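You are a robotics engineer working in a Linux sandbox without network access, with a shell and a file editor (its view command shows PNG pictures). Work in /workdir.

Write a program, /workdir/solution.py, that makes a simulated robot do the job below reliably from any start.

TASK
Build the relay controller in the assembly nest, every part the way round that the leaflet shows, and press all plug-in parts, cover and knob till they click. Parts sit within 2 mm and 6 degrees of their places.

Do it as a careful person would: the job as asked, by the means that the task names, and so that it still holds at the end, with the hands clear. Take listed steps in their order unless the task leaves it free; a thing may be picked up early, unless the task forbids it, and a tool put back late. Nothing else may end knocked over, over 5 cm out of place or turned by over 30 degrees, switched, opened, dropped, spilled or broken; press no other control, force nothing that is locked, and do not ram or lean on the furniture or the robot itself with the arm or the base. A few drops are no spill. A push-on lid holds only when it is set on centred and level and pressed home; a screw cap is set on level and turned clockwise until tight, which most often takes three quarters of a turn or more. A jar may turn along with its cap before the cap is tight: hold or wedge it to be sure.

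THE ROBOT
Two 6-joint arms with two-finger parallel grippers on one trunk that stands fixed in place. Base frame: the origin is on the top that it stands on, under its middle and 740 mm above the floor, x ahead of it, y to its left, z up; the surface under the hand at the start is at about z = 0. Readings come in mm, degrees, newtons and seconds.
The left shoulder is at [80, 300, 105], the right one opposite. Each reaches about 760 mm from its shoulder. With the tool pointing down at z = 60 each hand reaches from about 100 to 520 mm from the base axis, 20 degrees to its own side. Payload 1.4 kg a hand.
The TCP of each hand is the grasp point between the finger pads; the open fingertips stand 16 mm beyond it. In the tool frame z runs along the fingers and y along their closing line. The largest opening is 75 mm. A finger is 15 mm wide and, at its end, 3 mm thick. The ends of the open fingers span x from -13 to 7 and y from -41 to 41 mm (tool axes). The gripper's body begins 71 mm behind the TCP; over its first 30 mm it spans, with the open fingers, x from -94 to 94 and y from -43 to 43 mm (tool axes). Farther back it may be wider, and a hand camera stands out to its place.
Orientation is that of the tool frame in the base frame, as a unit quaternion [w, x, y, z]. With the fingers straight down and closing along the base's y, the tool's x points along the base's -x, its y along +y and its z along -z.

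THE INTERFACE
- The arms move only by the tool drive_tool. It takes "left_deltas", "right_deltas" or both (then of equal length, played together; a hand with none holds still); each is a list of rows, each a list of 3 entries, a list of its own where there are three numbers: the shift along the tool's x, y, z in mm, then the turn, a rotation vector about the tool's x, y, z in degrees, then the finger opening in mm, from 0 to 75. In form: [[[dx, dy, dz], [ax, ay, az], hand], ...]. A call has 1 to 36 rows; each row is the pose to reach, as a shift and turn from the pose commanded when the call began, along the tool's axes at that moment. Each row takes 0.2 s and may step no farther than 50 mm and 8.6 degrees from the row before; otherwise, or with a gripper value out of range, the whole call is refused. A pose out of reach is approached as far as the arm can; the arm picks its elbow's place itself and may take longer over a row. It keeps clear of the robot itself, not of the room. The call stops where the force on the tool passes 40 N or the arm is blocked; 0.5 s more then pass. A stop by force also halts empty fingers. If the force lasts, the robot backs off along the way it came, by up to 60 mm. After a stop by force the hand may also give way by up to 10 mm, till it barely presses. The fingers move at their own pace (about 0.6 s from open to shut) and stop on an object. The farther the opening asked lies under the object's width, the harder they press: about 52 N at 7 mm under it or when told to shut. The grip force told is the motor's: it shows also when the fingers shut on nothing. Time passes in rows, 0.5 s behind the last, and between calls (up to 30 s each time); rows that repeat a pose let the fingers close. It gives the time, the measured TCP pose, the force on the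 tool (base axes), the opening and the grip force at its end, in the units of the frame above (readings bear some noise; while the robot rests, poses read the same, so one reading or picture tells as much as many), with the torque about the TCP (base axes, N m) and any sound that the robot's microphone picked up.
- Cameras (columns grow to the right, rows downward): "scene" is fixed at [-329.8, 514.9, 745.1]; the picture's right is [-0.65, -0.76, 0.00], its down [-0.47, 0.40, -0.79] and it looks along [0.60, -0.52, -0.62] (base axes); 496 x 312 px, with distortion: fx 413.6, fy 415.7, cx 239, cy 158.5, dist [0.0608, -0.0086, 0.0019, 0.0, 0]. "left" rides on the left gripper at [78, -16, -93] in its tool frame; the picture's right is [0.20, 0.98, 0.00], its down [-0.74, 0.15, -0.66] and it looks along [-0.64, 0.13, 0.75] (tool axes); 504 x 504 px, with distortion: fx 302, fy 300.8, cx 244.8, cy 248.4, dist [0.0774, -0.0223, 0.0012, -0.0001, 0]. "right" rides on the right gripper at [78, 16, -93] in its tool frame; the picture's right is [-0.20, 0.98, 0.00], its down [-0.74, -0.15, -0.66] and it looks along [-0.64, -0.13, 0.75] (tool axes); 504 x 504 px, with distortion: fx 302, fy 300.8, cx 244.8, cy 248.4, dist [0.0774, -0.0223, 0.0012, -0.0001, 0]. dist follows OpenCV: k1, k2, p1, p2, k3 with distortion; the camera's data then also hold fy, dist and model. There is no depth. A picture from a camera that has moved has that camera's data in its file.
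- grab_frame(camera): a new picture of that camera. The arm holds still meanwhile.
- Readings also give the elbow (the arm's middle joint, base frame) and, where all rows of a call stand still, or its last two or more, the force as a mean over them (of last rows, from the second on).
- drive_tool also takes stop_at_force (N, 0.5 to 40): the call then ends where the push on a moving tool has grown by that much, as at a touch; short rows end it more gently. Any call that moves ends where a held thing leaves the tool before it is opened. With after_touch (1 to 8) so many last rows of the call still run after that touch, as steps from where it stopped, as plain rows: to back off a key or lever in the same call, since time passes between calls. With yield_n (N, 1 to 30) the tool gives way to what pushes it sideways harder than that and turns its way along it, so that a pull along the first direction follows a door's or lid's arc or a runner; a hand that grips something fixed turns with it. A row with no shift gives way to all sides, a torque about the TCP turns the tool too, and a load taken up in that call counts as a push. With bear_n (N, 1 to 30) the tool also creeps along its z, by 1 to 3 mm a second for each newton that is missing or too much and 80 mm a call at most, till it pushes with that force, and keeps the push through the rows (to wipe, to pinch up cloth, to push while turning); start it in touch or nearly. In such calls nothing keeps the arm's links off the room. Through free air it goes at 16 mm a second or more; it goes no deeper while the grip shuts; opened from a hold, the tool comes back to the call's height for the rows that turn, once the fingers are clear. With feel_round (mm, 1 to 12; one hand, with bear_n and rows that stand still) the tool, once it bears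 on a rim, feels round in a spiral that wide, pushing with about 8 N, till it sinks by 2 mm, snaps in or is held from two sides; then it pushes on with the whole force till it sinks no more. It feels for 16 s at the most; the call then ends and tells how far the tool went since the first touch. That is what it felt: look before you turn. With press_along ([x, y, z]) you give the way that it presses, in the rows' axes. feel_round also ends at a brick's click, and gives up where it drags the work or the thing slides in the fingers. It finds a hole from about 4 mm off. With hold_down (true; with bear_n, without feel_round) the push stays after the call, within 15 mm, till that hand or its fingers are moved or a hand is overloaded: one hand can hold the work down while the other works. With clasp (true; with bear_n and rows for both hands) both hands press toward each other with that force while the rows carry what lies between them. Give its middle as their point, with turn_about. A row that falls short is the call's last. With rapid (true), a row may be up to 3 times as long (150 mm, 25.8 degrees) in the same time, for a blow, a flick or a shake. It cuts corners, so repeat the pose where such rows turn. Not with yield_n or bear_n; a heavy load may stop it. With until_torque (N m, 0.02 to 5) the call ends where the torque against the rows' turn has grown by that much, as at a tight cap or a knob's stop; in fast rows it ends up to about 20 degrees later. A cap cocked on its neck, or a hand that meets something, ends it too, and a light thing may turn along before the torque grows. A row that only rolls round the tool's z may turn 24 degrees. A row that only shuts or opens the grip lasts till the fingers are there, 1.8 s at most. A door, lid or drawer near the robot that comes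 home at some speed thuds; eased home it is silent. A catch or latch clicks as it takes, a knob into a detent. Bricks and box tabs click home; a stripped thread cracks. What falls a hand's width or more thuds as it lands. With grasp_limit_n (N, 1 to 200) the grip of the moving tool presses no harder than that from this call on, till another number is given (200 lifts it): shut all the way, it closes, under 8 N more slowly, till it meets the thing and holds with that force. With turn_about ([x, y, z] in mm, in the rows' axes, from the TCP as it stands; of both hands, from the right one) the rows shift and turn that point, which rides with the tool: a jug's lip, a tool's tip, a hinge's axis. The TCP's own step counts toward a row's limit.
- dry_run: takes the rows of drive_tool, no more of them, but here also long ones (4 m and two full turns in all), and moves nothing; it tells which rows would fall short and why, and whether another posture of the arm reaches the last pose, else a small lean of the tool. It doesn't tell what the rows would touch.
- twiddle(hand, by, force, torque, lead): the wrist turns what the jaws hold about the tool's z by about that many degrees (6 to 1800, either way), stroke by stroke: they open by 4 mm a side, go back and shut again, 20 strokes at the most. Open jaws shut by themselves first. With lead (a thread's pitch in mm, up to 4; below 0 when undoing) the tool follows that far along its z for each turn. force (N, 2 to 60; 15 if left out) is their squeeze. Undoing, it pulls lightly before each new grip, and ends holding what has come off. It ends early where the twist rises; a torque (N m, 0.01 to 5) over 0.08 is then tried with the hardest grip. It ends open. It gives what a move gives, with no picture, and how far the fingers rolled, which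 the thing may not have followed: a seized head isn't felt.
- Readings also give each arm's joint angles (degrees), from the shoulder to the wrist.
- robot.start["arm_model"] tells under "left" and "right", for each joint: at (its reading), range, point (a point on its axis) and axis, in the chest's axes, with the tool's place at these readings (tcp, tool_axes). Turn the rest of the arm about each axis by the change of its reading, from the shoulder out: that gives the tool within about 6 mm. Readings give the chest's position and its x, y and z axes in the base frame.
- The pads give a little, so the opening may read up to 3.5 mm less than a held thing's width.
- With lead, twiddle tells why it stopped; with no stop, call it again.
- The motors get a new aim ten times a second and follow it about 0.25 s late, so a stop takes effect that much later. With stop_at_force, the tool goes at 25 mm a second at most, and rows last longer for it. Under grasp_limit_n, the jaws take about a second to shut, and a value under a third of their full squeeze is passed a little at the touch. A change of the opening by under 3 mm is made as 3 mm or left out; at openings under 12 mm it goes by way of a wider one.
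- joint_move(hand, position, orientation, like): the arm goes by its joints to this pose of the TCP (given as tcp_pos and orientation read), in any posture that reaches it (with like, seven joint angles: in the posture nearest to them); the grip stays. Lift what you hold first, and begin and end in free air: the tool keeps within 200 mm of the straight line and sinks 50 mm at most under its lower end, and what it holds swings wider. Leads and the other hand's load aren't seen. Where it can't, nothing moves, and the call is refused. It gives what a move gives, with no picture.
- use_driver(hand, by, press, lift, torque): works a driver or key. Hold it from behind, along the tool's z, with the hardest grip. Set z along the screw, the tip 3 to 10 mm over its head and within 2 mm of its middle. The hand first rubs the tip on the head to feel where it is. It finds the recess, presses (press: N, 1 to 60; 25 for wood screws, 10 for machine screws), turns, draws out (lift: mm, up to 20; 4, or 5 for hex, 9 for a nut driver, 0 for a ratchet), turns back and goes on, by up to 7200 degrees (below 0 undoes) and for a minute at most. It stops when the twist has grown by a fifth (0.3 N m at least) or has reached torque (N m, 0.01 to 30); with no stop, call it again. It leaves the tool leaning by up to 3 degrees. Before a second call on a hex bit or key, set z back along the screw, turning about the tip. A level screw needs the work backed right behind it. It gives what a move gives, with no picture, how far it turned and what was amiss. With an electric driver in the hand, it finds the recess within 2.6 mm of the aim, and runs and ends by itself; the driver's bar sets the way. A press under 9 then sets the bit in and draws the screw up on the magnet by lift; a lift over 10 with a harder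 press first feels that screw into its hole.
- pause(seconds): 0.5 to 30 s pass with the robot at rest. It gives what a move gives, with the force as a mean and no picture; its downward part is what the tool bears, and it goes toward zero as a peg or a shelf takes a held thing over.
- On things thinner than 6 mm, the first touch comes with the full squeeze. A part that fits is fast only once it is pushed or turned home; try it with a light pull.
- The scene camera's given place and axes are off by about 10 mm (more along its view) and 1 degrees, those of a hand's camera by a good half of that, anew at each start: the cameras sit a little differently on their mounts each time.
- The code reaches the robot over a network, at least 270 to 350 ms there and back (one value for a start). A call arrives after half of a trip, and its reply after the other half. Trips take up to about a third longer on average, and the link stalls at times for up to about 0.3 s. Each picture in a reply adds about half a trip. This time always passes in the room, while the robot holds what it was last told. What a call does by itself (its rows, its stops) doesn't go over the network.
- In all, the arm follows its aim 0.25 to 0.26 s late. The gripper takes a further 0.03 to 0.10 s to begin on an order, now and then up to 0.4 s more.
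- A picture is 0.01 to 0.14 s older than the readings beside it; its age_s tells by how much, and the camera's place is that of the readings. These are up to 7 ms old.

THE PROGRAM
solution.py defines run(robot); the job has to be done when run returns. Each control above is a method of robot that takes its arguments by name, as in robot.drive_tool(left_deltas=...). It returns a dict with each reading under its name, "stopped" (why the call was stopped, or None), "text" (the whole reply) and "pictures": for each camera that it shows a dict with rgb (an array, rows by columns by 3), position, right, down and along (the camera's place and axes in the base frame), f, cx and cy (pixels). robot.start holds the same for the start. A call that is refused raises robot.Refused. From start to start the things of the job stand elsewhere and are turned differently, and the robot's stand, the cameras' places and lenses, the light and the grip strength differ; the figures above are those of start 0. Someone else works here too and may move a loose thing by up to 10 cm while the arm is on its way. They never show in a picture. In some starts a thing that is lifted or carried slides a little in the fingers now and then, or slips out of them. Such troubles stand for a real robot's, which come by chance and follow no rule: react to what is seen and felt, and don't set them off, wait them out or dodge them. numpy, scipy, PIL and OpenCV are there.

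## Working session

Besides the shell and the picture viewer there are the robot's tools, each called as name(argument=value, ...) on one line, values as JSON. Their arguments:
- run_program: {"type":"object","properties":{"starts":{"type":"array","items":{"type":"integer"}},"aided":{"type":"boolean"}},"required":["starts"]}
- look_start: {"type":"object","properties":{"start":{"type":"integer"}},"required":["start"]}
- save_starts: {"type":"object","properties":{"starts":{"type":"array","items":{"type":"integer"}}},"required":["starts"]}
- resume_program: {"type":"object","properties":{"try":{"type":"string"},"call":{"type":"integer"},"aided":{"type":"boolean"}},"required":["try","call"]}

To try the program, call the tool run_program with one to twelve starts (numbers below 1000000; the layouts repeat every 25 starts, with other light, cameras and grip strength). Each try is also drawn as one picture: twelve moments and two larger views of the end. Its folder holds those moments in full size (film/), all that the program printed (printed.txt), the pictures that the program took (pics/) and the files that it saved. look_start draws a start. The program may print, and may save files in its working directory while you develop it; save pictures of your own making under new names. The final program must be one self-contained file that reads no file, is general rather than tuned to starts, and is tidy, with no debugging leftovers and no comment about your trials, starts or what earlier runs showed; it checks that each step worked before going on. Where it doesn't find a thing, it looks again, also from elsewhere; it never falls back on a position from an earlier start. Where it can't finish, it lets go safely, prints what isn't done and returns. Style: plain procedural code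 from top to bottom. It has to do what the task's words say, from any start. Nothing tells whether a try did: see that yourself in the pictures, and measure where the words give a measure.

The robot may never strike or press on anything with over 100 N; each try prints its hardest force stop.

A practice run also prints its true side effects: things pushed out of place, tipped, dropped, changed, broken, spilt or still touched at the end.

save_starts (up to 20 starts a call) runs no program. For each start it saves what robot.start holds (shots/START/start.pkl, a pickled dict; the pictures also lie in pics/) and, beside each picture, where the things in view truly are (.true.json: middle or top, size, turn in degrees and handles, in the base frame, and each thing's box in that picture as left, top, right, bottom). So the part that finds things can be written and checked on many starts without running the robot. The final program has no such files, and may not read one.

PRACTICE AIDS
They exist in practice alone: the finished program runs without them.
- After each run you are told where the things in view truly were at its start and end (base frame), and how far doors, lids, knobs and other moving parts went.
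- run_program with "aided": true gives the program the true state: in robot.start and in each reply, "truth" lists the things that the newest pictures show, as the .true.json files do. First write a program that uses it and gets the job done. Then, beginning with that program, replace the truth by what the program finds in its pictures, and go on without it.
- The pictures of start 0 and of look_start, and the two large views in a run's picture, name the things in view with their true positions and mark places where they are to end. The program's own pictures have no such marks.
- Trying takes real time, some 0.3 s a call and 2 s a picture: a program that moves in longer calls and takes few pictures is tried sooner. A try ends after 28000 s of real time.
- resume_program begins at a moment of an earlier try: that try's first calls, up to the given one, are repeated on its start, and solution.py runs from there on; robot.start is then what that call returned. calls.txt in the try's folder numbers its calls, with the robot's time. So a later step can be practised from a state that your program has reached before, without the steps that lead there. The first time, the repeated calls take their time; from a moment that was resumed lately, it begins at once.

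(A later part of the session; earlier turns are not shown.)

```bash
cd /workdir; cat src/70_finding.py src/50_calibration.py
```

```text
# ---------------------------------------------------------------- finding things
# A thing is a dict: its name, kind and pose, the pose in which it would rest at the origin, whether it lies
# flat on the mat, its grip (its pose in the tool frame) while it is held, and whether it is built in.

PARTS = ["base", "board", "yellow relay", "teal relay", "second yellow relay", "fuse", "display", "cover", "knob",
         "orange plug", "green plug"]
LARGE = ("nest", "tray", "board", "cover", "base")
SURVEY = np.radians([[0, -22, 110, 80, 90, 0], [-15, -25, 120, 75, 120, -110], [-35, -35, 110, 80, 75, 60],
                     [-10, -20, 95, 80, 80, 75], [-10, -10, 80, 80, 55, 110], [-5, -30, 115, 80, 45, 90]])


def kind_of(name):
    return name.replace("second ", "")


def middle_of(thing):
    return moved(thing["pose"], SHAPES[thing["kind"]]["middle"])


def record(name, T, sightings=(), flat=False):
    """Notes a thing at a new place, with what some views told of it."""
    kind = kind_of(name)
    rest = max(RESTS[kind], key=lambda rest: rest[2, :3] @ T[2, :3])
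    thing = NOW["things"][name] = dict(name=name, kind=kind, pose=T, rest=rest, flat=flat, built=False)
    NOW["sightings"] += [dict(s, thing=thing) for s in sightings if s["found"] > 0.55 * s["sought"] and s["found"] > 15]
    return thing


def views_of(names, pictures):
    """Views in which all but the named thing or things make up the scene."""
    scene = [(SHAPES[t["kind"]], t["pose"]) for t in NOW["things"].values() if t["name"] not in np.atleast_1d(names)]
    views = []
    for picture in pictures:
        hands = [(finger_shape(gap), tool_pose(hand, q)) for hand, (q, gap) in picture["hands"].items()]
        hands += [(PALM, tool_pose(OTHER[picture["hand"]]))] * bool(NOW["held"])
        views.append((picture, camera_pose(picture), scene + hands))
    return views


def showing(pictures, point, margin=10):
    """Those pictures in which a point may show."""
    kept = []
    for picture in pictures:
        seen = moved(inverse(camera_pose(picture)), point)
        column, row = project(picture, seen).astype(int)
        if seen[2] > 30 and margin <= min(column, row) and max(column, row) < 504 - margin and not picture["robot"][row, column]:
            kept.append(picture)
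    return kept


def hide_others(name, pictures):
    """Hides the known things, so that they aren't taken for the named one."""
    known = [(MARK if t["kind"] == "nest" and name not in LARGE else SHAPES[t["kind"]]["bulk"], t["pose"])
             for t in NOW["things"].values() if t["name"] != name and t["kind"] != "tray"]
    low = [(SHAPES[kind]["bulk"], NOW["things"][kind]["pose"]) for kind in ("nest", "tray") if kind in NOW["things"] and kind != name]
    for picture in pictures:
        picture["hidden"] = picture["robot"] | outline_mask(picture, known, 1)
        picture["ground"] = np.maximum(picture["odds"][..., 0], outline_mask(picture, low, 1) * np.uint8(200))


def variants(kind, T):
    """The poses in which a shape would have about the same outline as at T."""
    centre = pose(None, SHAPES[kind]["middle"])
    turns = [np.eye(4)] if kind in ("knob", "tray") else [np.eye(4), yawed(180)]
    if kind == "display":
        turns = [yawed(angle) for angle in (0, 90, 180, 270)]
    if kind in TOPPLERS:
        turns = [hinge(0, np.radians(angle)) @ turn for angle in range(0, 360, 180 if kind == "fuse" else 90)
                 for turn in turns[:1 if kind == "fuse" else 2]]
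    return [T @ centre @ turn @ inverse(centre) for turn in turns]


def gain(views, shape, T):
    """Square mm of the pictures that a shape at T explains better than what lies behind it, and all that it covers."""
    total, area, step = 0.0, 1e-6, shape["radius"] / 22
    grid = np.mgrid[-25:26, -25:26].reshape(2, -1).T
    grid = grid[np.linalg.norm(grid, axis=1) < 25] * step
    for picture, camera, others in views:
        back = inverse(camera)
        centre = moved(back @ T, shape["middle"])
        points = centre + grid @ Rotation.align_vectors([centre], [(0, 0, 1)])[0].as_matrix().T[:2]
        pixels = project(picture, points)
        column, row = pixels.round().astype(int).clip(0, 503).T
        shown = (pixels > 0).all(1) & (pixels < 503).all(1) & (points[:, 2] > 20) & ~picture["robot"][row, column]
        if shown.any():
            sights, odds = points[shown] / points[shown, 2:], picture["odds"][row[shown], column[shown]] / 255
            depth, paint, _, _ = cast([(shape, back @ T)], sights)
            behind, backdrop, _, _ = cast(overlapping(picture, [(s, back @ P) for s, P in others], pixels[shown]), sights)
            front = np.flatnonzero(depth < behind)
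            total += (odds[front, paint[front]] - odds[front, backdrop[front]]).sum() * step ** 2
            area += len(front) * step ** 2
    return total, area


def identify(name, pictures, seeds, spread=(4, 4, 3, 10, 10, 10)):
    """Fits every variant of some rough poses: (score, pose, quality, sightings) for each, the best first."""
    kind, views = kind_of(name), views_of(name, pictures)
    shape, results = SHAPES[kind], []
    for k, seed in enumerate(seeds):
        if any(mm < 4 and degrees < 15 for T in seeds[:k] for mm, degrees in (apart(T, V) for V in variants(kind, seed))):
            continue
        for start in variants(kind, seed):
            T, quality, sightings = fit(views, shape, start, spread, (5, 3, 1.8, 1.2, 0.8))
            edges = sum((s["found"] - 0.5 * s["sought"]) * s["seen"][2, 3] / 60 for s in sightings)
            results.append((gain(views, shape, T)[0] + edges, T, quality, sightings))
    return sorted(results, key=lambda result: -result[0])


def search(name, pictures, near=None):
    """The most likely pose of a thing in some pictures, or None."""
    hide_others(name, pictures)
    kind, rated = kind_of(name), [(0.5, None)]
    shape = SHAPES[kind]
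    for T, score in hunt(pictures, kind, near, (4, 4) if kind in LARGE else (8, 16), 3000 if near is None else 1500, 24)[:10]:
        middle = moved(T, shape["middle"])
        if score > 0.15 and all(np.linalg.norm(middle[:2] - miss[:2]) > 30 for missed, miss in NOW["misses"] if missed == name):
            better, area = gain(views_of(name, showing(pictures, middle)), shape, T)
            rated += [(score + better / area + 0.1, T)] * int(better > 0.05 * area)
    return max(rated, key=lambda r: r[0])[1]


def find_large(name, pictures):
    """Finds a large thing in single pictures, while the arms' errors are still unknown."""
    hide_others(name, pictures)
    found = []
    for picture in pictures:
        seeds = [T for T, score in hunt([picture], name, slack=(15, 3), tries=1500, keep=15)[:2] if score > 0.25]
        for seed in seeds:
            best = identify(name, [picture], [seed], (10, 10, 15, 3, 3, 4))[0]
            if best[2] > 0.75:
                found.append(best)
                break
    alike = [[r for r in found if apart(r[1], T)[0] < 70 and apart(r[1], T)[1] < 15] for _, T, _, _ in found]
    best = max(alike, key=lambda group: sum(r[3][0]["found"] for r in group), default=None)
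    if best:
        record(name, best[0][1], [r[3][0] for r in best], flat=True)


def find_leaflet(pictures):
    """The leaflet stands somewhere behind the nest, and faces it."""
    hide_others("leaflet", pictures)
    T = NOW["things"]["nest"]["pose"] @ shift(y=300)
    for reach in (140, 25):
        steps = np.linspace(-reach, reach, 15)
        poses = np.array([T @ shift(x, y) @ yawed(turn) for x in steps for y in steps for turn in steps[1::3] / 20])
        scores = likeness(pictures, SHAPES["leaflet"], poses)
        T = poses[scores.argmax()]
    record("leaflet", T)


def survey():
    """Looks all round from safe postures, learns the arms' errors and notes everything that shows."""
    for hand in SIDE:
        calibrate_seat(develop(NOW["robot"].start["pictures"][hand], hand))
        restate(hand)
    pictures = []
    for k, q in enumerate(SURVEY):
        send({hand: in_between(hand, [NOW["command"][hand], q]) for hand in SIDE}, 0 if k else 35)
        pictures += [snap(hand) for hand in SIDE]
    for picture in pictures[:2]:
        calibrate_seat(picture)
    study(pictures)


def study(pictures):
    for picture in pictures:
        cover_robot(picture)
    for name in LARGE:
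        find_large(name, pictures)
    calibrate(8)
    for picture in pictures:
        cover_robot(picture)
    for name in [name for name in LARGE if name in NOW["things"]]:
        old = NOW["things"][name]
        _, T, _, _ = identify(name, pictures, [old["pose"]])[0]
        NOW["sightings"] = [s for s in NOW["sightings"] if s["thing"] is not old]
        record(name, T, [s for view in views_of(name, pictures) for s in fit([view], SHAPES[name], T, (3, 3, 3, 1, 1, 1))[2]
                         if s["found"] > 0.7 * s["sought"]], flat=True)
    calibrate(5)
    find_leaflet(pictures)
    gather(["bin"] + PARTS, pictures)


def gather(names, pictures):
    """Notes those of the named things that are still missing where they most likely show."""
    for name in sorted(names, key=lambda name: name in ("display", "knob")):
        T = None if name in NOW["things"] else search(name, pictures)
        if T is not None:
            record(name, T)


def refresh(picture, skip=None):
    """Learns from the nest in a new picture, and follows the loose things that have been moved."""
    nest = NOW["things"]["nest"]
    for sighting in fit(views_of("nest", [picture]), SHAPES["nest"], nest["pose"], (4, 4, 4, 1, 1, 1))[2]:
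        if sighting["found"] > max(60, 0.7 * sighting["sought"]):
            NOW["sightings"].append(dict(sighting, thing=nest))
    for name, thing in list(NOW["things"].items()):
        loose = name in PARTS and name != skip and not thing["built"] and "grip" not in thing
        if loose and showing([picture], middle_of(thing), 30):
            shape = SHAPES[thing["kind"]]
            better, area = gain(views_of(name, [picture]), shape, thing["pose"])
            T = search(name, [picture], (middle_of(thing), 120)) if better < 0.1 * area and area > 100 else None
            if T is not None and np.linalg.norm(moved(T, shape["middle"]) - middle_of(thing)) > 8:
                record(name, T)


def same_pose(kind, A, B):
    if kind == "knob":
        return np.linalg.norm(A[:3, 3] - B[:3, 3]) < 5
    return any(mm < 6 and degrees < 25 for mm, degrees in [apart(A, B), apart(A, B @ yawed(180))][:2 if kind == "fuse" else 1])


def examine(name):
    """Looks at a thing closely, from several sides, till its pose is beyond doubt; tells whether it was found."""
    kind, pictures, sides, blanks = kind_of(name), [], [], 0
    shape = SHAPES[kind]
    for _ in range(6):
        thing = NOW["things"][name]
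        middle, top = middle_of(thing), thing["pose"][:3, 2] * (kind in TOPPLERS)

        def dislike(toward):
            likest = max([toward @ side for side in sides], default=0)
            return 400 * abs(toward[2] - (0.75 if sides else 0.9)) + 900 * max(0, likest - 0.65) - 200 * (toward @ top) * bool(sides)

        picture = look_at(middle, max(1.9 * shape["radius"], 150 if pictures else 190 + 50 * blanks), dislike)
        sides.append(unit(camera_pose(picture)[:3, 3] - middle))
        refresh(picture, name)
        for group in [pictures + [picture], [picture]][:1 + bool(pictures)]:
            seed = search(name, group, (middle, 125))
            results = identify(name, group, [thing["pose"]] + [seed] * (seed is not None))
            if any(s["view"] == len(group) - 1 and s["found"] > 0.42 * s["sought"] for s in results[0][3]):
                break
        else:
            say("  ", name, "blank %.2f" % results[0][2])
            blanks += 1
            if blanks > 1 + len(pictures):
                return False
            continue
        pictures = group
        score, T, quality, sightings = results[0]
        lead = score - max([r[0] for r in results if not same_pose(kind, r[1], T)], default=-1e3)
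        say("  ", name, len(pictures), picture["hand"], "q %.2f lead %.0f" % (quality, lead), T[:3, 3].round(1), T[2, :3].round(2))
        sure = quality > 0.5 and lead > 30 and len(pictures) > (name not in LARGE)
        thing = record(name, T, sightings if sure else [])
        if sure:
            free = leeway([(shape["bulk"], T)], surroundings([thing], -50)) > 2
            error = resting_error(thing)
            thing["flat"] = bool(free and abs(error[2]) < 4 and np.abs(error[3:]).max() < 0.1)
            calibrate()
            return True
    return False


def look_around(name):
    """Searches the mat, spot by spot, for a thing that is missing."""
    nest = NOW["things"]["nest"]["pose"]
    spots = moved(nest, np.array([(x, y, 0.0) for y in (0, -170, 150) for x in (0, 220, -220, 440, -440)]))
    for spot in spots[(spots[:, 0] > 30) & (np.linalg.norm(spots, axis=1) < 900)]:
        try:
            gather([name], [look_at(spot + NOW["chance"].normal(0, 25, 3) * (1, 1, 0), 280)])
        except Trouble:
            continue
        if name in NOW["things"]:
            return


def locate(name):
    """The named thing, with its pose just seen."""
    for _ in range(4):
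        if name not in NOW["things"]:
            look_around(name)
        if name in NOW["things"]:
            if examine(name):
                return NOW["things"][name]
            NOW["misses"].append((name, middle_of(NOW["things"].pop(name))))
    NOW["misses"].clear()
    raise Trouble(f"the {name} can't be found")
# ---------------------------------------------------------------- calibration
# The readings are off by degrees, so the arms' errors are learnt from every sighting of a thing at rest.

def first_guess_stiffness():
    own = np.concatenate([variances([2, 2, 2, 0.3, 0.3, 0.3]), np.radians([1.2, 2, 2, 2.5, 2, 1.5]) ** 2, (0.4 * SAG + 1e-5) ** 2,
                          variances([6, 6, 6, 0.45, 0.45, 0.45])])
    shared = np.diag(np.concatenate([variances([0, 0, 10, 1.2, 1.2, 0]), np.zeros(18)]))
    return np.linalg.inv(np.diag(np.tile(own, 2)) + np.kron(np.ones((2, 2)), shared))


def resting_error(thing):
    """How far a thing's middle lies above its height at rest, and how it is tilted."""
    rest, T, middle = thing["rest"], thing["pose"], SHAPES[thing["kind"]]["middle"]
    up = T[:3, :3] @ rest[2, :3]
    return np.array([0, 0, moved(T, middle)[2] - moved(rest, middle)[2], -up[1], up[0], 0])


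def calibrate(rounds=3):
    """Adjusts the arms' errors and the poses of the sighted things to all sightings so far."""
    sightings = NOW["sightings"]
    things = list({id(s["thing"]): s["thing"] for s in sightings if s["thing"]}.values())
    column = {id(thing): 48 + 6 * k for k, thing in enumerate(things)}
    guess = np.tile(np.concatenate([np.zeros(12), SAG, np.zeros(6)]), 2)
    for left in range(rounds - 1, -1, -1):
        matrix, vector = np.zeros((48 + 6 * len(things),) * 2), np.zeros(48 + 6 * len(things))
        matrix[:48, :48] = first_guess_stiffness()
        vector[:48] = matrix[:48, :48] @ (guess - np.concatenate([NOW["learnt"][hand] for hand in SIDE]))
        for thing in things:
            at = column[id(thing)] + np.arange(6)
            firmness = 1 / variances([300, 300, 0.3, 0.15, 0.15, 300] if thing["flat"] else [300, 300, 8, 20, 20, 300])
            matrix[at, at] += firmness
            vector[at] -= firmness * resting_error(thing)
        for sighting in sightings:
            hand, thing, seen = sighting["hand"], sighting["thing"], sighting["seen"]
            frames = true_chain(hand, sighting["joints"])
            camera = frames[-1] @ camera_seat(hand)
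            anchor = (thing["pose"] if thing else frames[-1]) @ inverse(sighting["local"])
            error = untwist(inverse(camera @ seen) @ anchor)
            into, from_camera = adjoint(inverse(anchor)), adjoint(inverse(seen))
            slopes = np.zeros((6, 30))
            slopes[:, SEAT] = -from_camera
            noise = np.diag(variances([0.15] * 6))
            at = (0 if hand == "left" else 24) + np.arange(24)
            if thing:
                axes = joint_axes(hand, frames)
                slopes[:, STAND] = -into
                slopes[:, OFFSETS] = -into @ np.hstack([np.cross(frames[:6, :3, 3], axes), axes]).T
                slopes[:, GIVE] = slopes[:, OFFSETS] * gravity_torques(hand, sighting["joints"])
                slopes[:, 24:] = into @ adjoint(pose(None, moved(thing["pose"], SHAPES[thing["kind"]]["middle"])))
                at = np.concatenate([at, column[id(thing)] + np.arange(6)])
                sight = np.concatenate([seen[:3, :3].T @ seen[:3, 3], np.zeros(3)]) * 0.5 / SHAPES[thing["kind"]]["radius"] ** 1.1
                noise += from_camera @ np.diag(variances([0.5, 0.5, 0.5, 0.1, 0.1, 0.1])) @ from_camera.T + np.outer(sight, sight)
            soften = np.linalg.inv(np.eye(6) + sighting["matrix"] @ noise)
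            firm, pull = soften @ sighting["matrix"], soften @ (sighting["vector"] - sighting["matrix"] @ error)
            sighting["misfit"] = pull @ np.linalg.solve(firm + 1e-6 * np.eye(6), pull)
            weight = 1 / (1 + sighting["misfit"] / (25 * 3 ** left))
            slopes = slopes[:, :len(at)]
            matrix[np.ix_(at, at)] += weight * slopes.T @ firm @ slopes
            vector[at] += weight * slopes.T @ pull
        step = np.linalg.solve(matrix, vector)
        for k, hand in enumerate(SIDE):
            NOW["learnt"][hand] = NOW["learnt"][hand] + step[24 * k:24 * k + 24]
        for thing in things:
            middle = pose(None, moved(thing["pose"], SHAPES[thing["kind"]]["middle"]))
            thing["pose"] = middle @ twist(step[column[id(thing)]:][:6]) @ inverse(middle) @ thing["pose"]


def calibrate_seat(picture):
    """Learns where the camera sits from the outline of the open fingers; tells whether they were found."""
    seat = camera_seat(picture["hand"])
    view = [(dict(picture, covered=np.zeros_like(picture["covered"])), np.eye(4), [])]
    best = (None, 0, [])
    for attempt in range(16):
        start = shift(*NOW["chance"].normal(0, 5 * (attempt > 0), 3)) @ inverse(seat)
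        result = fit(view, finger_shape(picture["hands"][picture["hand"]][1]), start, [10, 10, 10, 0.5, 0.5, 0.5], (12, 8, 5, 3, 1.5, 0.8), np.eye(4))
        best = max(best, result, key=lambda r: r[1])
        if best[1] > 0.78 and attempt > 1:
            break
    if best[1] > 0.6:
        NOW["sightings"].append(dict(best[2][0], thing=None))
        calibrate(5)
    return best[1]
```

```bash
cd /workdir/dev; cat ed.py; cat t_plan.py; cat brief.sh; cat ../src/30_shapes.py | sed -n 1,195p
```

```text
def sub(f,a,b,n=1):
    p='/workdir/src/'+f; s=open(p).read(); assert a in s,(f,a); open(p,'w').write(s.replace(a,b) if n==0 else s.replace(a,b,n))
def between(f,a,b,new):
    p='/workdir/src/'+f; s=open(p).read(); i=s.index(a); j=s.index(b,i) if b else len(s); open(p,'w').write(s[:i]+new+s[j:])
from dbg import *
import lay; lay.SH['rework bin']='bin'
from lay import things
import pickle
KIND={'yellow':'yellow relay','teal':'teal relay','green':'green plug','orange':'orange plug'}
def setup(n,seed=0):
    class R: start=pickle.load(open(f'/workdir/shots/{n}/start.pkl','rb'))
    begin(R); ch=np.random.default_rng(seed)
    for h in SIDE: NOW['joints'][h]=NOW['command'][h]=PARKINGS[0]; NOW['gap'][h]=0
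    for k,t in things(n):
        kind=KIND.get(k,k); name=kind if kind not in NOW['things'] else 'second '+kind
        x,y,z=t['centre']; yaw=t['yaw']
        if kind in TOPPLERS:
            rest=RESTS[kind][ch.integers(2)]; T=shift(x,y,max(t['foot_top_z'][0],z-7.5))@yawed(yaw)@shift(*-moved(rest,SHAPES[kind]['corners'].mean(0))[:2])@rest
        else: T=shift(x,y,t['foot_top_z'][0])@yawed(yaw)@shift(4.35*(kind=='base'))
        record(name,T)
    tray=NOW['things']['tray']['pose']
    if 'leaflet' in NOW['things']:
        l=NOW['things']['leaflet']['pose']
        if l[:3,0]@tray[:3,0]<0: tray=tray@yawed(180)
    elif tray[0,1]<0: tray=tray@yawed(180)
    record('nest',tray@shift(-270))
    if 'leaflet' not in NOW['things']: record('leaflet',tray@shift(-250,300))
def aside(name,log):
    th=NOW['things'][name]; ways=ways_to_take(th,th['pose'])[:12]
    mv=ways and plan_move(th,ways,seat_of(name),SEATS[name][1][0])
    if mv: log.append('move' +('z' if mv[0]['cost']>=80 else '')); record(name,mv[1]); return True
    d=plan_drag(th)
    if d: log.append('drag%d'%lean_of(d[1])); record(name,shift(*.85*d[2])@th['pose']); return True
    log.append('STUCK')
def post(name,way):
    hand=way['hand']; th=NOW['things'][name]; th.update(grip=inverse(way['tool']),width=way['width']); NOW['held'][hand]=th
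    NOW['joints'][hand]=joints_for(hand,raised(seat_of(name),SEATS[name][1][0])@way['tool']); NOW['gap'][hand]=way['width']; follow_hands(); got=[]
    def trav(h,q,o=None):
        if not any(route(h,q,m) is not None for m in (22,14,8)): raise NoWay()
        got.append((h,q))
    lib.travel=trav
    try:
        post_watch(hand,name); h,q=got[0]; eye=(inverse(seat_of(name))@tool_pose(h,q)@camera_seat(h))[:3,3]; own=(way['tool']@camera_seat(hand))[:3,3]
        r=(np.linalg.norm(eye),np.degrees(np.arccos(unit(eye)@unit(own))),np.degrees(np.arcsin(unit(eye)[2])),abs(unit(eye)[0]),1)
    except IndexError: r=(0,0,0,0,0)
    NOW['held'].clear(); NOW['joints'][hand]=PARKINGS[0]; NOW['gap'][hand]=0; return r
if __name__=='__main__':
  for n in map(int,sys.argv[1:]):
    setup(n); nest=NOW['things']['nest']['pose']; out=[]; zone=table_of([(KEEP_FREE,nest)]); t00=time.time(); V=[]; C=[]
    for name in PARTS[1:]:
        log=[]
        while name in NOW['things'] and len(log)<4 and leeway([(SHAPES[kind_of(name)]['bulk'],NOW['things'][name]['pose'])],zone)<0 and aside(name,log): pass
        if log and log!=['move']: out.append('clear %s:%s'%(name,','.join(log)))
    for name in PARTS:
        t0=time.time(); log=[]
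        if name not in NOW['things']: out.append(name+'?'); record(name,shift(0,0,0)@free_places(dict(kind=kind_of(name)),RESTS[kind_of(name)][0])[0])
        p=middle_of(NOW['things'][name])
        for _ in range(6):
            th=NOW['things'][name]; plan=plan_carry(th,ways_to_take(th,th['pose']),seat_of(name),SEATS[name][1][0])
            if plan or not aside(name,log): break
        if log or time.time()-t0>8: out.append('%s(%d,%d):%s %.0fs'%(name,*p[:2],','.join(log),time.time()-t0))
        if plan: w=plan[2] or plan[0]; V.append(post(name,w)); C.append(round(seating_strain(th,w,seat_of(name),SEATS[name][1][0])))
        record(name,seat_of(name))['built']=True
    V=np.array(V); print(n,'%.0fs'%(time.time()-t00),'; '.join(out),'| view far %d angle %d elev %d x %.1f routes %d'%(V[:,0].max(),V[:,1].min(),V[:,2].max(),V[:,3].max(),V[:,4].min()),C,flush=True)
#!/bin/bash
# brief.sh run [start] : key lines of the logs
for d in /workdir/runs/$(printf %03d $1)_start${2:-*}; do echo "== $d"; python3 - $d <<'P'
import sys,re
out=[];pecks=0;pushes=0
for l in open(sys.argv[1]+'/dbg.txt'):
    l=re.sub(r' +',' ',l.strip()); w=l.split(' ',2)
    if len(w)<3 or not w[0].isdigit(): out.append('\n'+l[:150]); continue
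    t=w[2]
    if t.startswith('## lined'): pecks+=1
    elif t.startswith('push 22') or t.startswith('push 8'): pushes+=1
    elif t.startswith('## built'): out.append('=> %s @%s/%ss pecks %d pushes %d\n'%(t[9:].split(' real')[0],w[0],w[1],pecks,pushes)); pecks=pushes=0
    elif t.startswith('move'): out.append('[%s %s]'%(w[0],'drag' if '(' in t and t.split('(')[0].rstrip().endswith(('[]','None')) else 'move '+' '.join(t.split('(')[0].split()[1:])))
    elif re.match('TROUBLE|stopped|LEFT|CAPPED|REFUSED|Traceback',t): out.append('{%s %s}'%(w[0],t.split(';')[0].replace('TROUBLE ','')[:90]))
    elif t.startswith('heard'): out.append(t[6:])
    elif 'blank' in t: out.append('blank')
print(' '+' '.join(out),'(pecks %d)'%pecks if pecks else '')
P
done
# ---------------------------------------------------------------- shapes
# A shape is a set of coloured convex solids with its origin in the middle of its underside.
# Parts share the nest's axes: x along it, away from the yellow mark, and y away from its label.

COLOURS = {"mat": (135, 180, 172), "pale": (205, 205, 205), "dark": (45, 48, 55), "yellow": (230, 198, 55),
           "orange": (205, 120, 42), "red": (200, 55, 50), "teal": (45, 164, 170), "green": (65, 170, 104),
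           "pcb": (40, 105, 85), "blue": (25, 70, 130), "pink": (240, 178, 196),
           "hole": (5, 5, 5), "steel": (180, 185, 188), "digits": (60, 58, 62), "grey": (70, 78, 88)}
PAINTS = list(COLOURS)
PALETTE = np.array(list(COLOURS.values()), float)


def box(x, y, z):
    """Corners of a box; each extent is a pair, or one number for as much to both sides of zero."""
    return list(itertools.product(*[(-e, e) if np.isscalar(e) else e for e in (x, y, z)]))


def span(middle, half):
    return middle - half, middle + half


def drum(x, y, radius, z, sides=20):
    angles = np.arange(sides) * 2 * np.pi / sides
    return [(x + radius * np.cos(a), y + radius * np.sin(a), height) for a in angles for height in z]


def patch(x, y, z):
    return box(x, y, (z - 0.1, z + 0.05))


def pin(half, y, top, tip=(1, 0.4, 1.5)):
    return box(half, y, (tip[2], top + 0.1)) + box(half - tip[0], (y[0] + tip[1], y[1] - tip[1]), (0, 0))


def ring(x, half_x, half_y, profile):
    """Four bars round a rectangle; the profile gives (distance in from the outside, height)."""
    return [bar for s in (-1, 1) for bar in (
        [(x + s * (half_x - d), y, z) for y in (-half_y, half_y) for d, z in profile],
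        [(x + u, s * (half_y - d), z) for u in (-half_x, half_x) for d, z in profile])]


def nest_solids():
    stop = [(0, 8), (7.4, 8), (7.4, 15.3), (2.45, 15.3), (0, 12.8)]
    solids = [(box(124.7, 44.8, (7.9, 8)), "pale"), (patch((-123, -113), 8, 8), "yellow")]
    solids += [([(sx * x, sy * (28.6 + d), z) for x in (62, 110) for d, z in stop], "dark")
               for sx in (-1, 1) for sy in (-1, 1)]
    return solids + [([(sx * (102.6 + d), y, z) for y in ys for d, z in stop], "dark")
                     for sx, ys in ((1, (-28.6, 28.6)), (-1, (10, 28.6)), (-1, (-28.6, -10)))]


def base_solids():
    bars = [box(102, 28, (0, 2))] + ring(0, 102, 28, [(0, 0), (5, 0), (5, 8), (0, 8)])
    bars += ring(0, 99.1, 25.1, [(0, 8), (0, 11.75), (2.1, 13.3), (2.1, 8)])
    bars += [box(span(x, 4), 23.1, (1, 6)) for x in (-74, -25, 25, 74)]
    bars += [drum(x, -16, 2, (1, 9.6), 8) + [(x, -16, 12)] for x in (-74, 74)]
    return [(bar, "grey") for bar in bars] + [(box((-110.7, -102), 7.7, (0.3, 5.4)), "yellow")]


def board_solids():
    solids = [(box(96, 22, (1.5, 1.6)), "blue"), (box(span(-88, 6), 16, (1.6, 18)), "green"),
              (box(span(88, 6), 12.5, (1.6, 18)), "orange"), (box(span(14.4, 10.8), 13.7, (1.6, 26.3)), "dark")]
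    solids += [(box(span(x, 3.5), 15, (1.6, 22)), "dark") for x in (34, 62)]
    rim = [(0, 8), (2.2, 8), (2.2, 9.1), (0.3, 11.3), (0, 11.3)]
    for x, half_x, half_y, slot, ys in [(x, 9.1, 17.2, 4, (-10, 3, 10)) for x in RELAY_XS] + [(FUSE_X, 7.3, 18.8, 3, (-10, 10))]:
        solids += [(bar, "dark") for bar in [box(span(x, half_x), half_y, (1.6, 8))] + ring(x, half_x, half_y, rim)]
        solids += [(patch(span(x, slot), span(y, 1.2), 8), "hole") for y in ys]
    return solids


def cover_solids():
    solids = [(box(102, 28, (0, 13.75)), "pale"), (box(73, 28, (0, 38.3)), "pale"), (patch((-66, 22), 22, 38.3), "blue"),
              (patch((30.3, 66.2), (0.6, 20.6), 38.3), "dark"), (drum(48, -12, 5.3, (38.2, 38.35), 16), "dark")]
    solids += [(patch(x, 17.3, 13.75), "dark") for x in ((80.6, 95.2), (-95.2, -80.6))]
    return solids + [(box(span(-62.8 + 6 * k, 1), 28.05, (16.8, 29.7)), "dark") for k in range(9)]


def relay_solids(paint):
    return ([(box(6.25, 14.5, (6, 30)), paint), (patch(6.2, (-13.7, -8.5), 30), "pale")]
            + [(pin(3.5, span(y, 0.75), 6), "steel") for y in (-10, 3, 10)])


def fuse_solids():
    return [(box(4.7, 16, (5.7, 27)), "red")] + [(pin(3, span(y, 0.5), 5.7), "steel") for y in (-10, 10)]


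def plug_solids(paint, half, prongs, poles):
    solids = [(box(6.4, half, (8.2, 27)), paint)] + [(pin(3, y, 8.2, (0.6, 0.6, 1.2)), paint) for y in prongs]
    for y in (np.arange(poles) - (poles - 1) / 2) * 7.6:
        solids += [(box((6.3, 6.45), span(y, 2.5), (15.4, 20)), "hole"), (drum(0, y, 2.6, (26.9, 27.1), 10), "steel")]
    return solids


def display_solids():
    return [(box(20, 22, (8, 9.6)), "pcb"), (box(15.8, (3, 18.8), (9.6, 20.3)), "steel"), (patch(15.6, (3.2, 18.6), 20.3), "digits"),
            (box(6, (-18, -6), (9.6, 15.2)), "steel"), (drum(0, -12, 2.8, (15.2, 35), 12), "steel"),
            (box(span(-14, 0.5), 12, (0, 8)), "dark"), (box(span(14, 0.5), 12, (0, 8)), "dark")]


def finger_solids(gap):
    sections = [[(x, gap / 2 + y, z) for x in (back, 6.7 - 0.5 * (z == 16)) for y in (inner, outer)]
                for z, back, inner, outer in FINGER]
    return [([(x, s * y, z) for x, y, z in a + b], "dark") for a, b in zip(sections, sections[1:]) for s in (-1, 1)]


def hull(points):
    """The planes and the edges of the convex solid round some points."""
    shell = ConvexHull(points)
    planes, face = np.unique(np.round(shell.equations, 5) + 0.0, axis=0, return_inverse=True)
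    edges = {tuple(sorted(np.delete(corners, k))) for i, corners in enumerate(shell.simplices) for k in range(3)
             if face[i] != face[shell.neighbors[i, k]]}
    return planes, shell.points[np.array(sorted(edges))]


def make_bulk(clouds, step=12.0, padding=0.0):
    """Tables for keeping some convex clouds of points clear of others, by padding at least."""
    clouds = [np.array(cloud, float) for cloud in clouds]
    corners, skin = np.vstack(clouds), []
    for shell in map(ConvexHull, clouds):
        for triangle in shell.points[shell.simplices]:
            count = int(np.ptp(triangle, axis=0).max() / step * 1.5) + 1
            i, j = np.tril_indices(count + 1)
            skin.append(np.column_stack([count - i, i - j, j]) / count @ triangle)
    skin = np.vstack(skin)
    skin = np.vstack([corners, skin[np.unique(np.round(skin / step), axis=0, return_index=True)[1]]])
    middle = (corners.min(0) + corners.max(0)) / 2
    return dict(clouds=clouds, planes=np.array([np.resize(hull(cloud)[0], (12, 4)) for cloud in clouds]) - (0, 0, 0, padding),
                skin=np.vstack([skin.T, np.ones(len(skin))]), middle=np.append(middle, 1), padding=padding,
                radius=np.linalg.norm(corners - middle, axis=1).max() + padding)


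def make_shape(solids, step, body=None, bulk=None):
    """Tables for drawing a shape, for finding it in pictures and for keeping clear of it.

    body is the box that its outline follows; bulk are simpler solids to keep clear of.
    """
    corners = np.vstack([points for points, _ in solids])
    body = corners if body is None else np.array(body, float)
    low, high = body.min(0), body.max(0)
    hulls = [hull(np.array(points, float)) for points, _ in solids]
    shape = dict(planes=np.array([np.vstack([planes] + [(0, 0, 0, -1)] * (24 - len(planes))) for planes, _ in hulls]),
                 paint=np.array([PAINTS.index(paint) for _, paint in solids]), middle=(low + high) / 2, half=(high - low) / 2,
                 corners=np.array(box(*zip(corners.min(0), corners.max(0)))), radius=np.linalg.norm(high - low) / 2)
    shape["bulk"] = make_bulk([shape["corners"]] if bulk is None else bulk, 12 * step)
    dots = []
    for a, b in np.vstack([edges for _, edges in hulls]):
        length = np.linalg.norm(b - a)
        count = max(1, int(length / step))
        along = (np.arange(count)[:, None] + 0.5) / count
        dots.append(np.hstack([a + (b - a) * along, np.tile((b - a) / length, (count, 1)), np.minimum(along, 1 - along) * length]))
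    shape["dots"] = np.vstack(dots)
    return shape


def joined(members):
    """One shape, for fitting only, of several (shape, pose)."""
    dots = [np.hstack([moved(T, shape["dots"][:, :3]), shape["dots"][:, 3:6] @ T[:3, :3].T, shape["dots"][:, 6:]]) for shape, T in members]
    return dict(planes=np.vstack([shape["planes"] @ inverse(T) for shape, T in members]), dots=np.vstack(dots),
                paint=np.concatenate([shape["paint"] for shape, _ in members]), middle=np.zeros(3))


# Finger sections in the tool frame: z, x of the sloping back, and y of the inner and outer face.
FINGER = [(16, -4.4, 0.1, 2.4), (14, -6, 0, 3.1), (0, -18.6, 0.1, 5.5), (-11.5, -28.9, 0.8, 7.6),
          (-30, -45.6, 1.9, 15.4), (-50, -68, 3.1, 23.8), (-62, -94, 4.5, 25)]
RELAY_XS, FUSE_X = (-59, -41, -23), -6.5
LEAFLET = [(x, y, z) for x in (-210, 210) for y, z in ((-96.5, 0), (38, 265), (40, 264), (-94.5, 0))]

SHAPES = {
    "nest": make_shape(nest_solids(), 1.2, box(124.7, 44.8, (0, 8)), [box(124.7, 44.8, (0, 8))] + [s for s, _ in nest_solids()[2:]]),
    "base": make_shape(base_solids(), 1.2, box(102, 28, (0, 10))),
    "board": make_shape(board_solids(), 0.8, box(96, 22, (0, 10)), [box(96, 22, (0, 1.6))] + [s for s, _ in board_solids()[1:6]]
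                        + [box((-68, 1), 18.8, (0, 11.3))]),
    "cover": make_shape(cover_solids(), 1.0, None, [s for s, _ in cover_solids()[:2]]),
    "yellow relay": make_shape(relay_solids("yellow"), 0.5, box(6.25, 14.5, (6, 30))),
    "teal relay": make_shape(relay_solids("teal"), 0.5, box(6.25, 14.5, (6, 30))),
    "fuse": make_shape(fuse_solids(), 0.5, box(4.7, 16, (5.7, 27))),
    "orange plug": make_shape(plug_solids("orange", 12, [(-10, -3.7), (-0.6, 9.8)], 3), 0.5),
    "green plug": make_shape(plug_solids("green", 15.5, [(-13.3, -6.9), (-3.9, 13.4)], 4), 0.5),
    "display": make_shape(display_solids(), 0.5, box(20, 22, (8, 12)), [box(20, 22, (0, 9.6)), box(15.8, (3, 18.8), (9, 20.3)),
                                                                        box(3, span(-12, 3), (9, 35))]),
    "knob": make_shape([(drum(0, 0, 9.75, (0, 15.7)), "dark"), (drum(0, 0, 7.75, (15.6, 15.8)), "pale")], 0.5),
    "tray": make_shape([(box(88, 56, (0, 14)), "pale"), (patch(85, 53, 14), "pink")], 2.0),
    "bin": make_shape([(box(75, 55, (0, 60)), "dark")], 2.0),
    "leaflet": make_shape([(LEAFLET, "pale")], 3.0, None, [LEAFLET + box(210, (0, 96.5), (0, 0))]),
}
PALM = make_shape([(box((-94, 7), 41, (-84, -64)), "dark"), (drum(-44, 0, 31, (-170, -84), 10), "dark")], 20)
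FINGER_SHAPES = {}


def finger_shape(gap):
    gap = -1.4 if gap < 0.5 else round(gap * 4) / 4
    if gap not in FINGER_SHAPES:
        shape = make_shape(finger_solids(gap), 0.7, None, [box(1, 1, 1)])
        shape["dots"] = shape["dots"][(shape["dots"][:, 2] > -46) & (shape["dots"][:, 0] > -42)]
        FINGER_SHAPES[gap] = shape
    return FINGER_SHAPES[gap]
```

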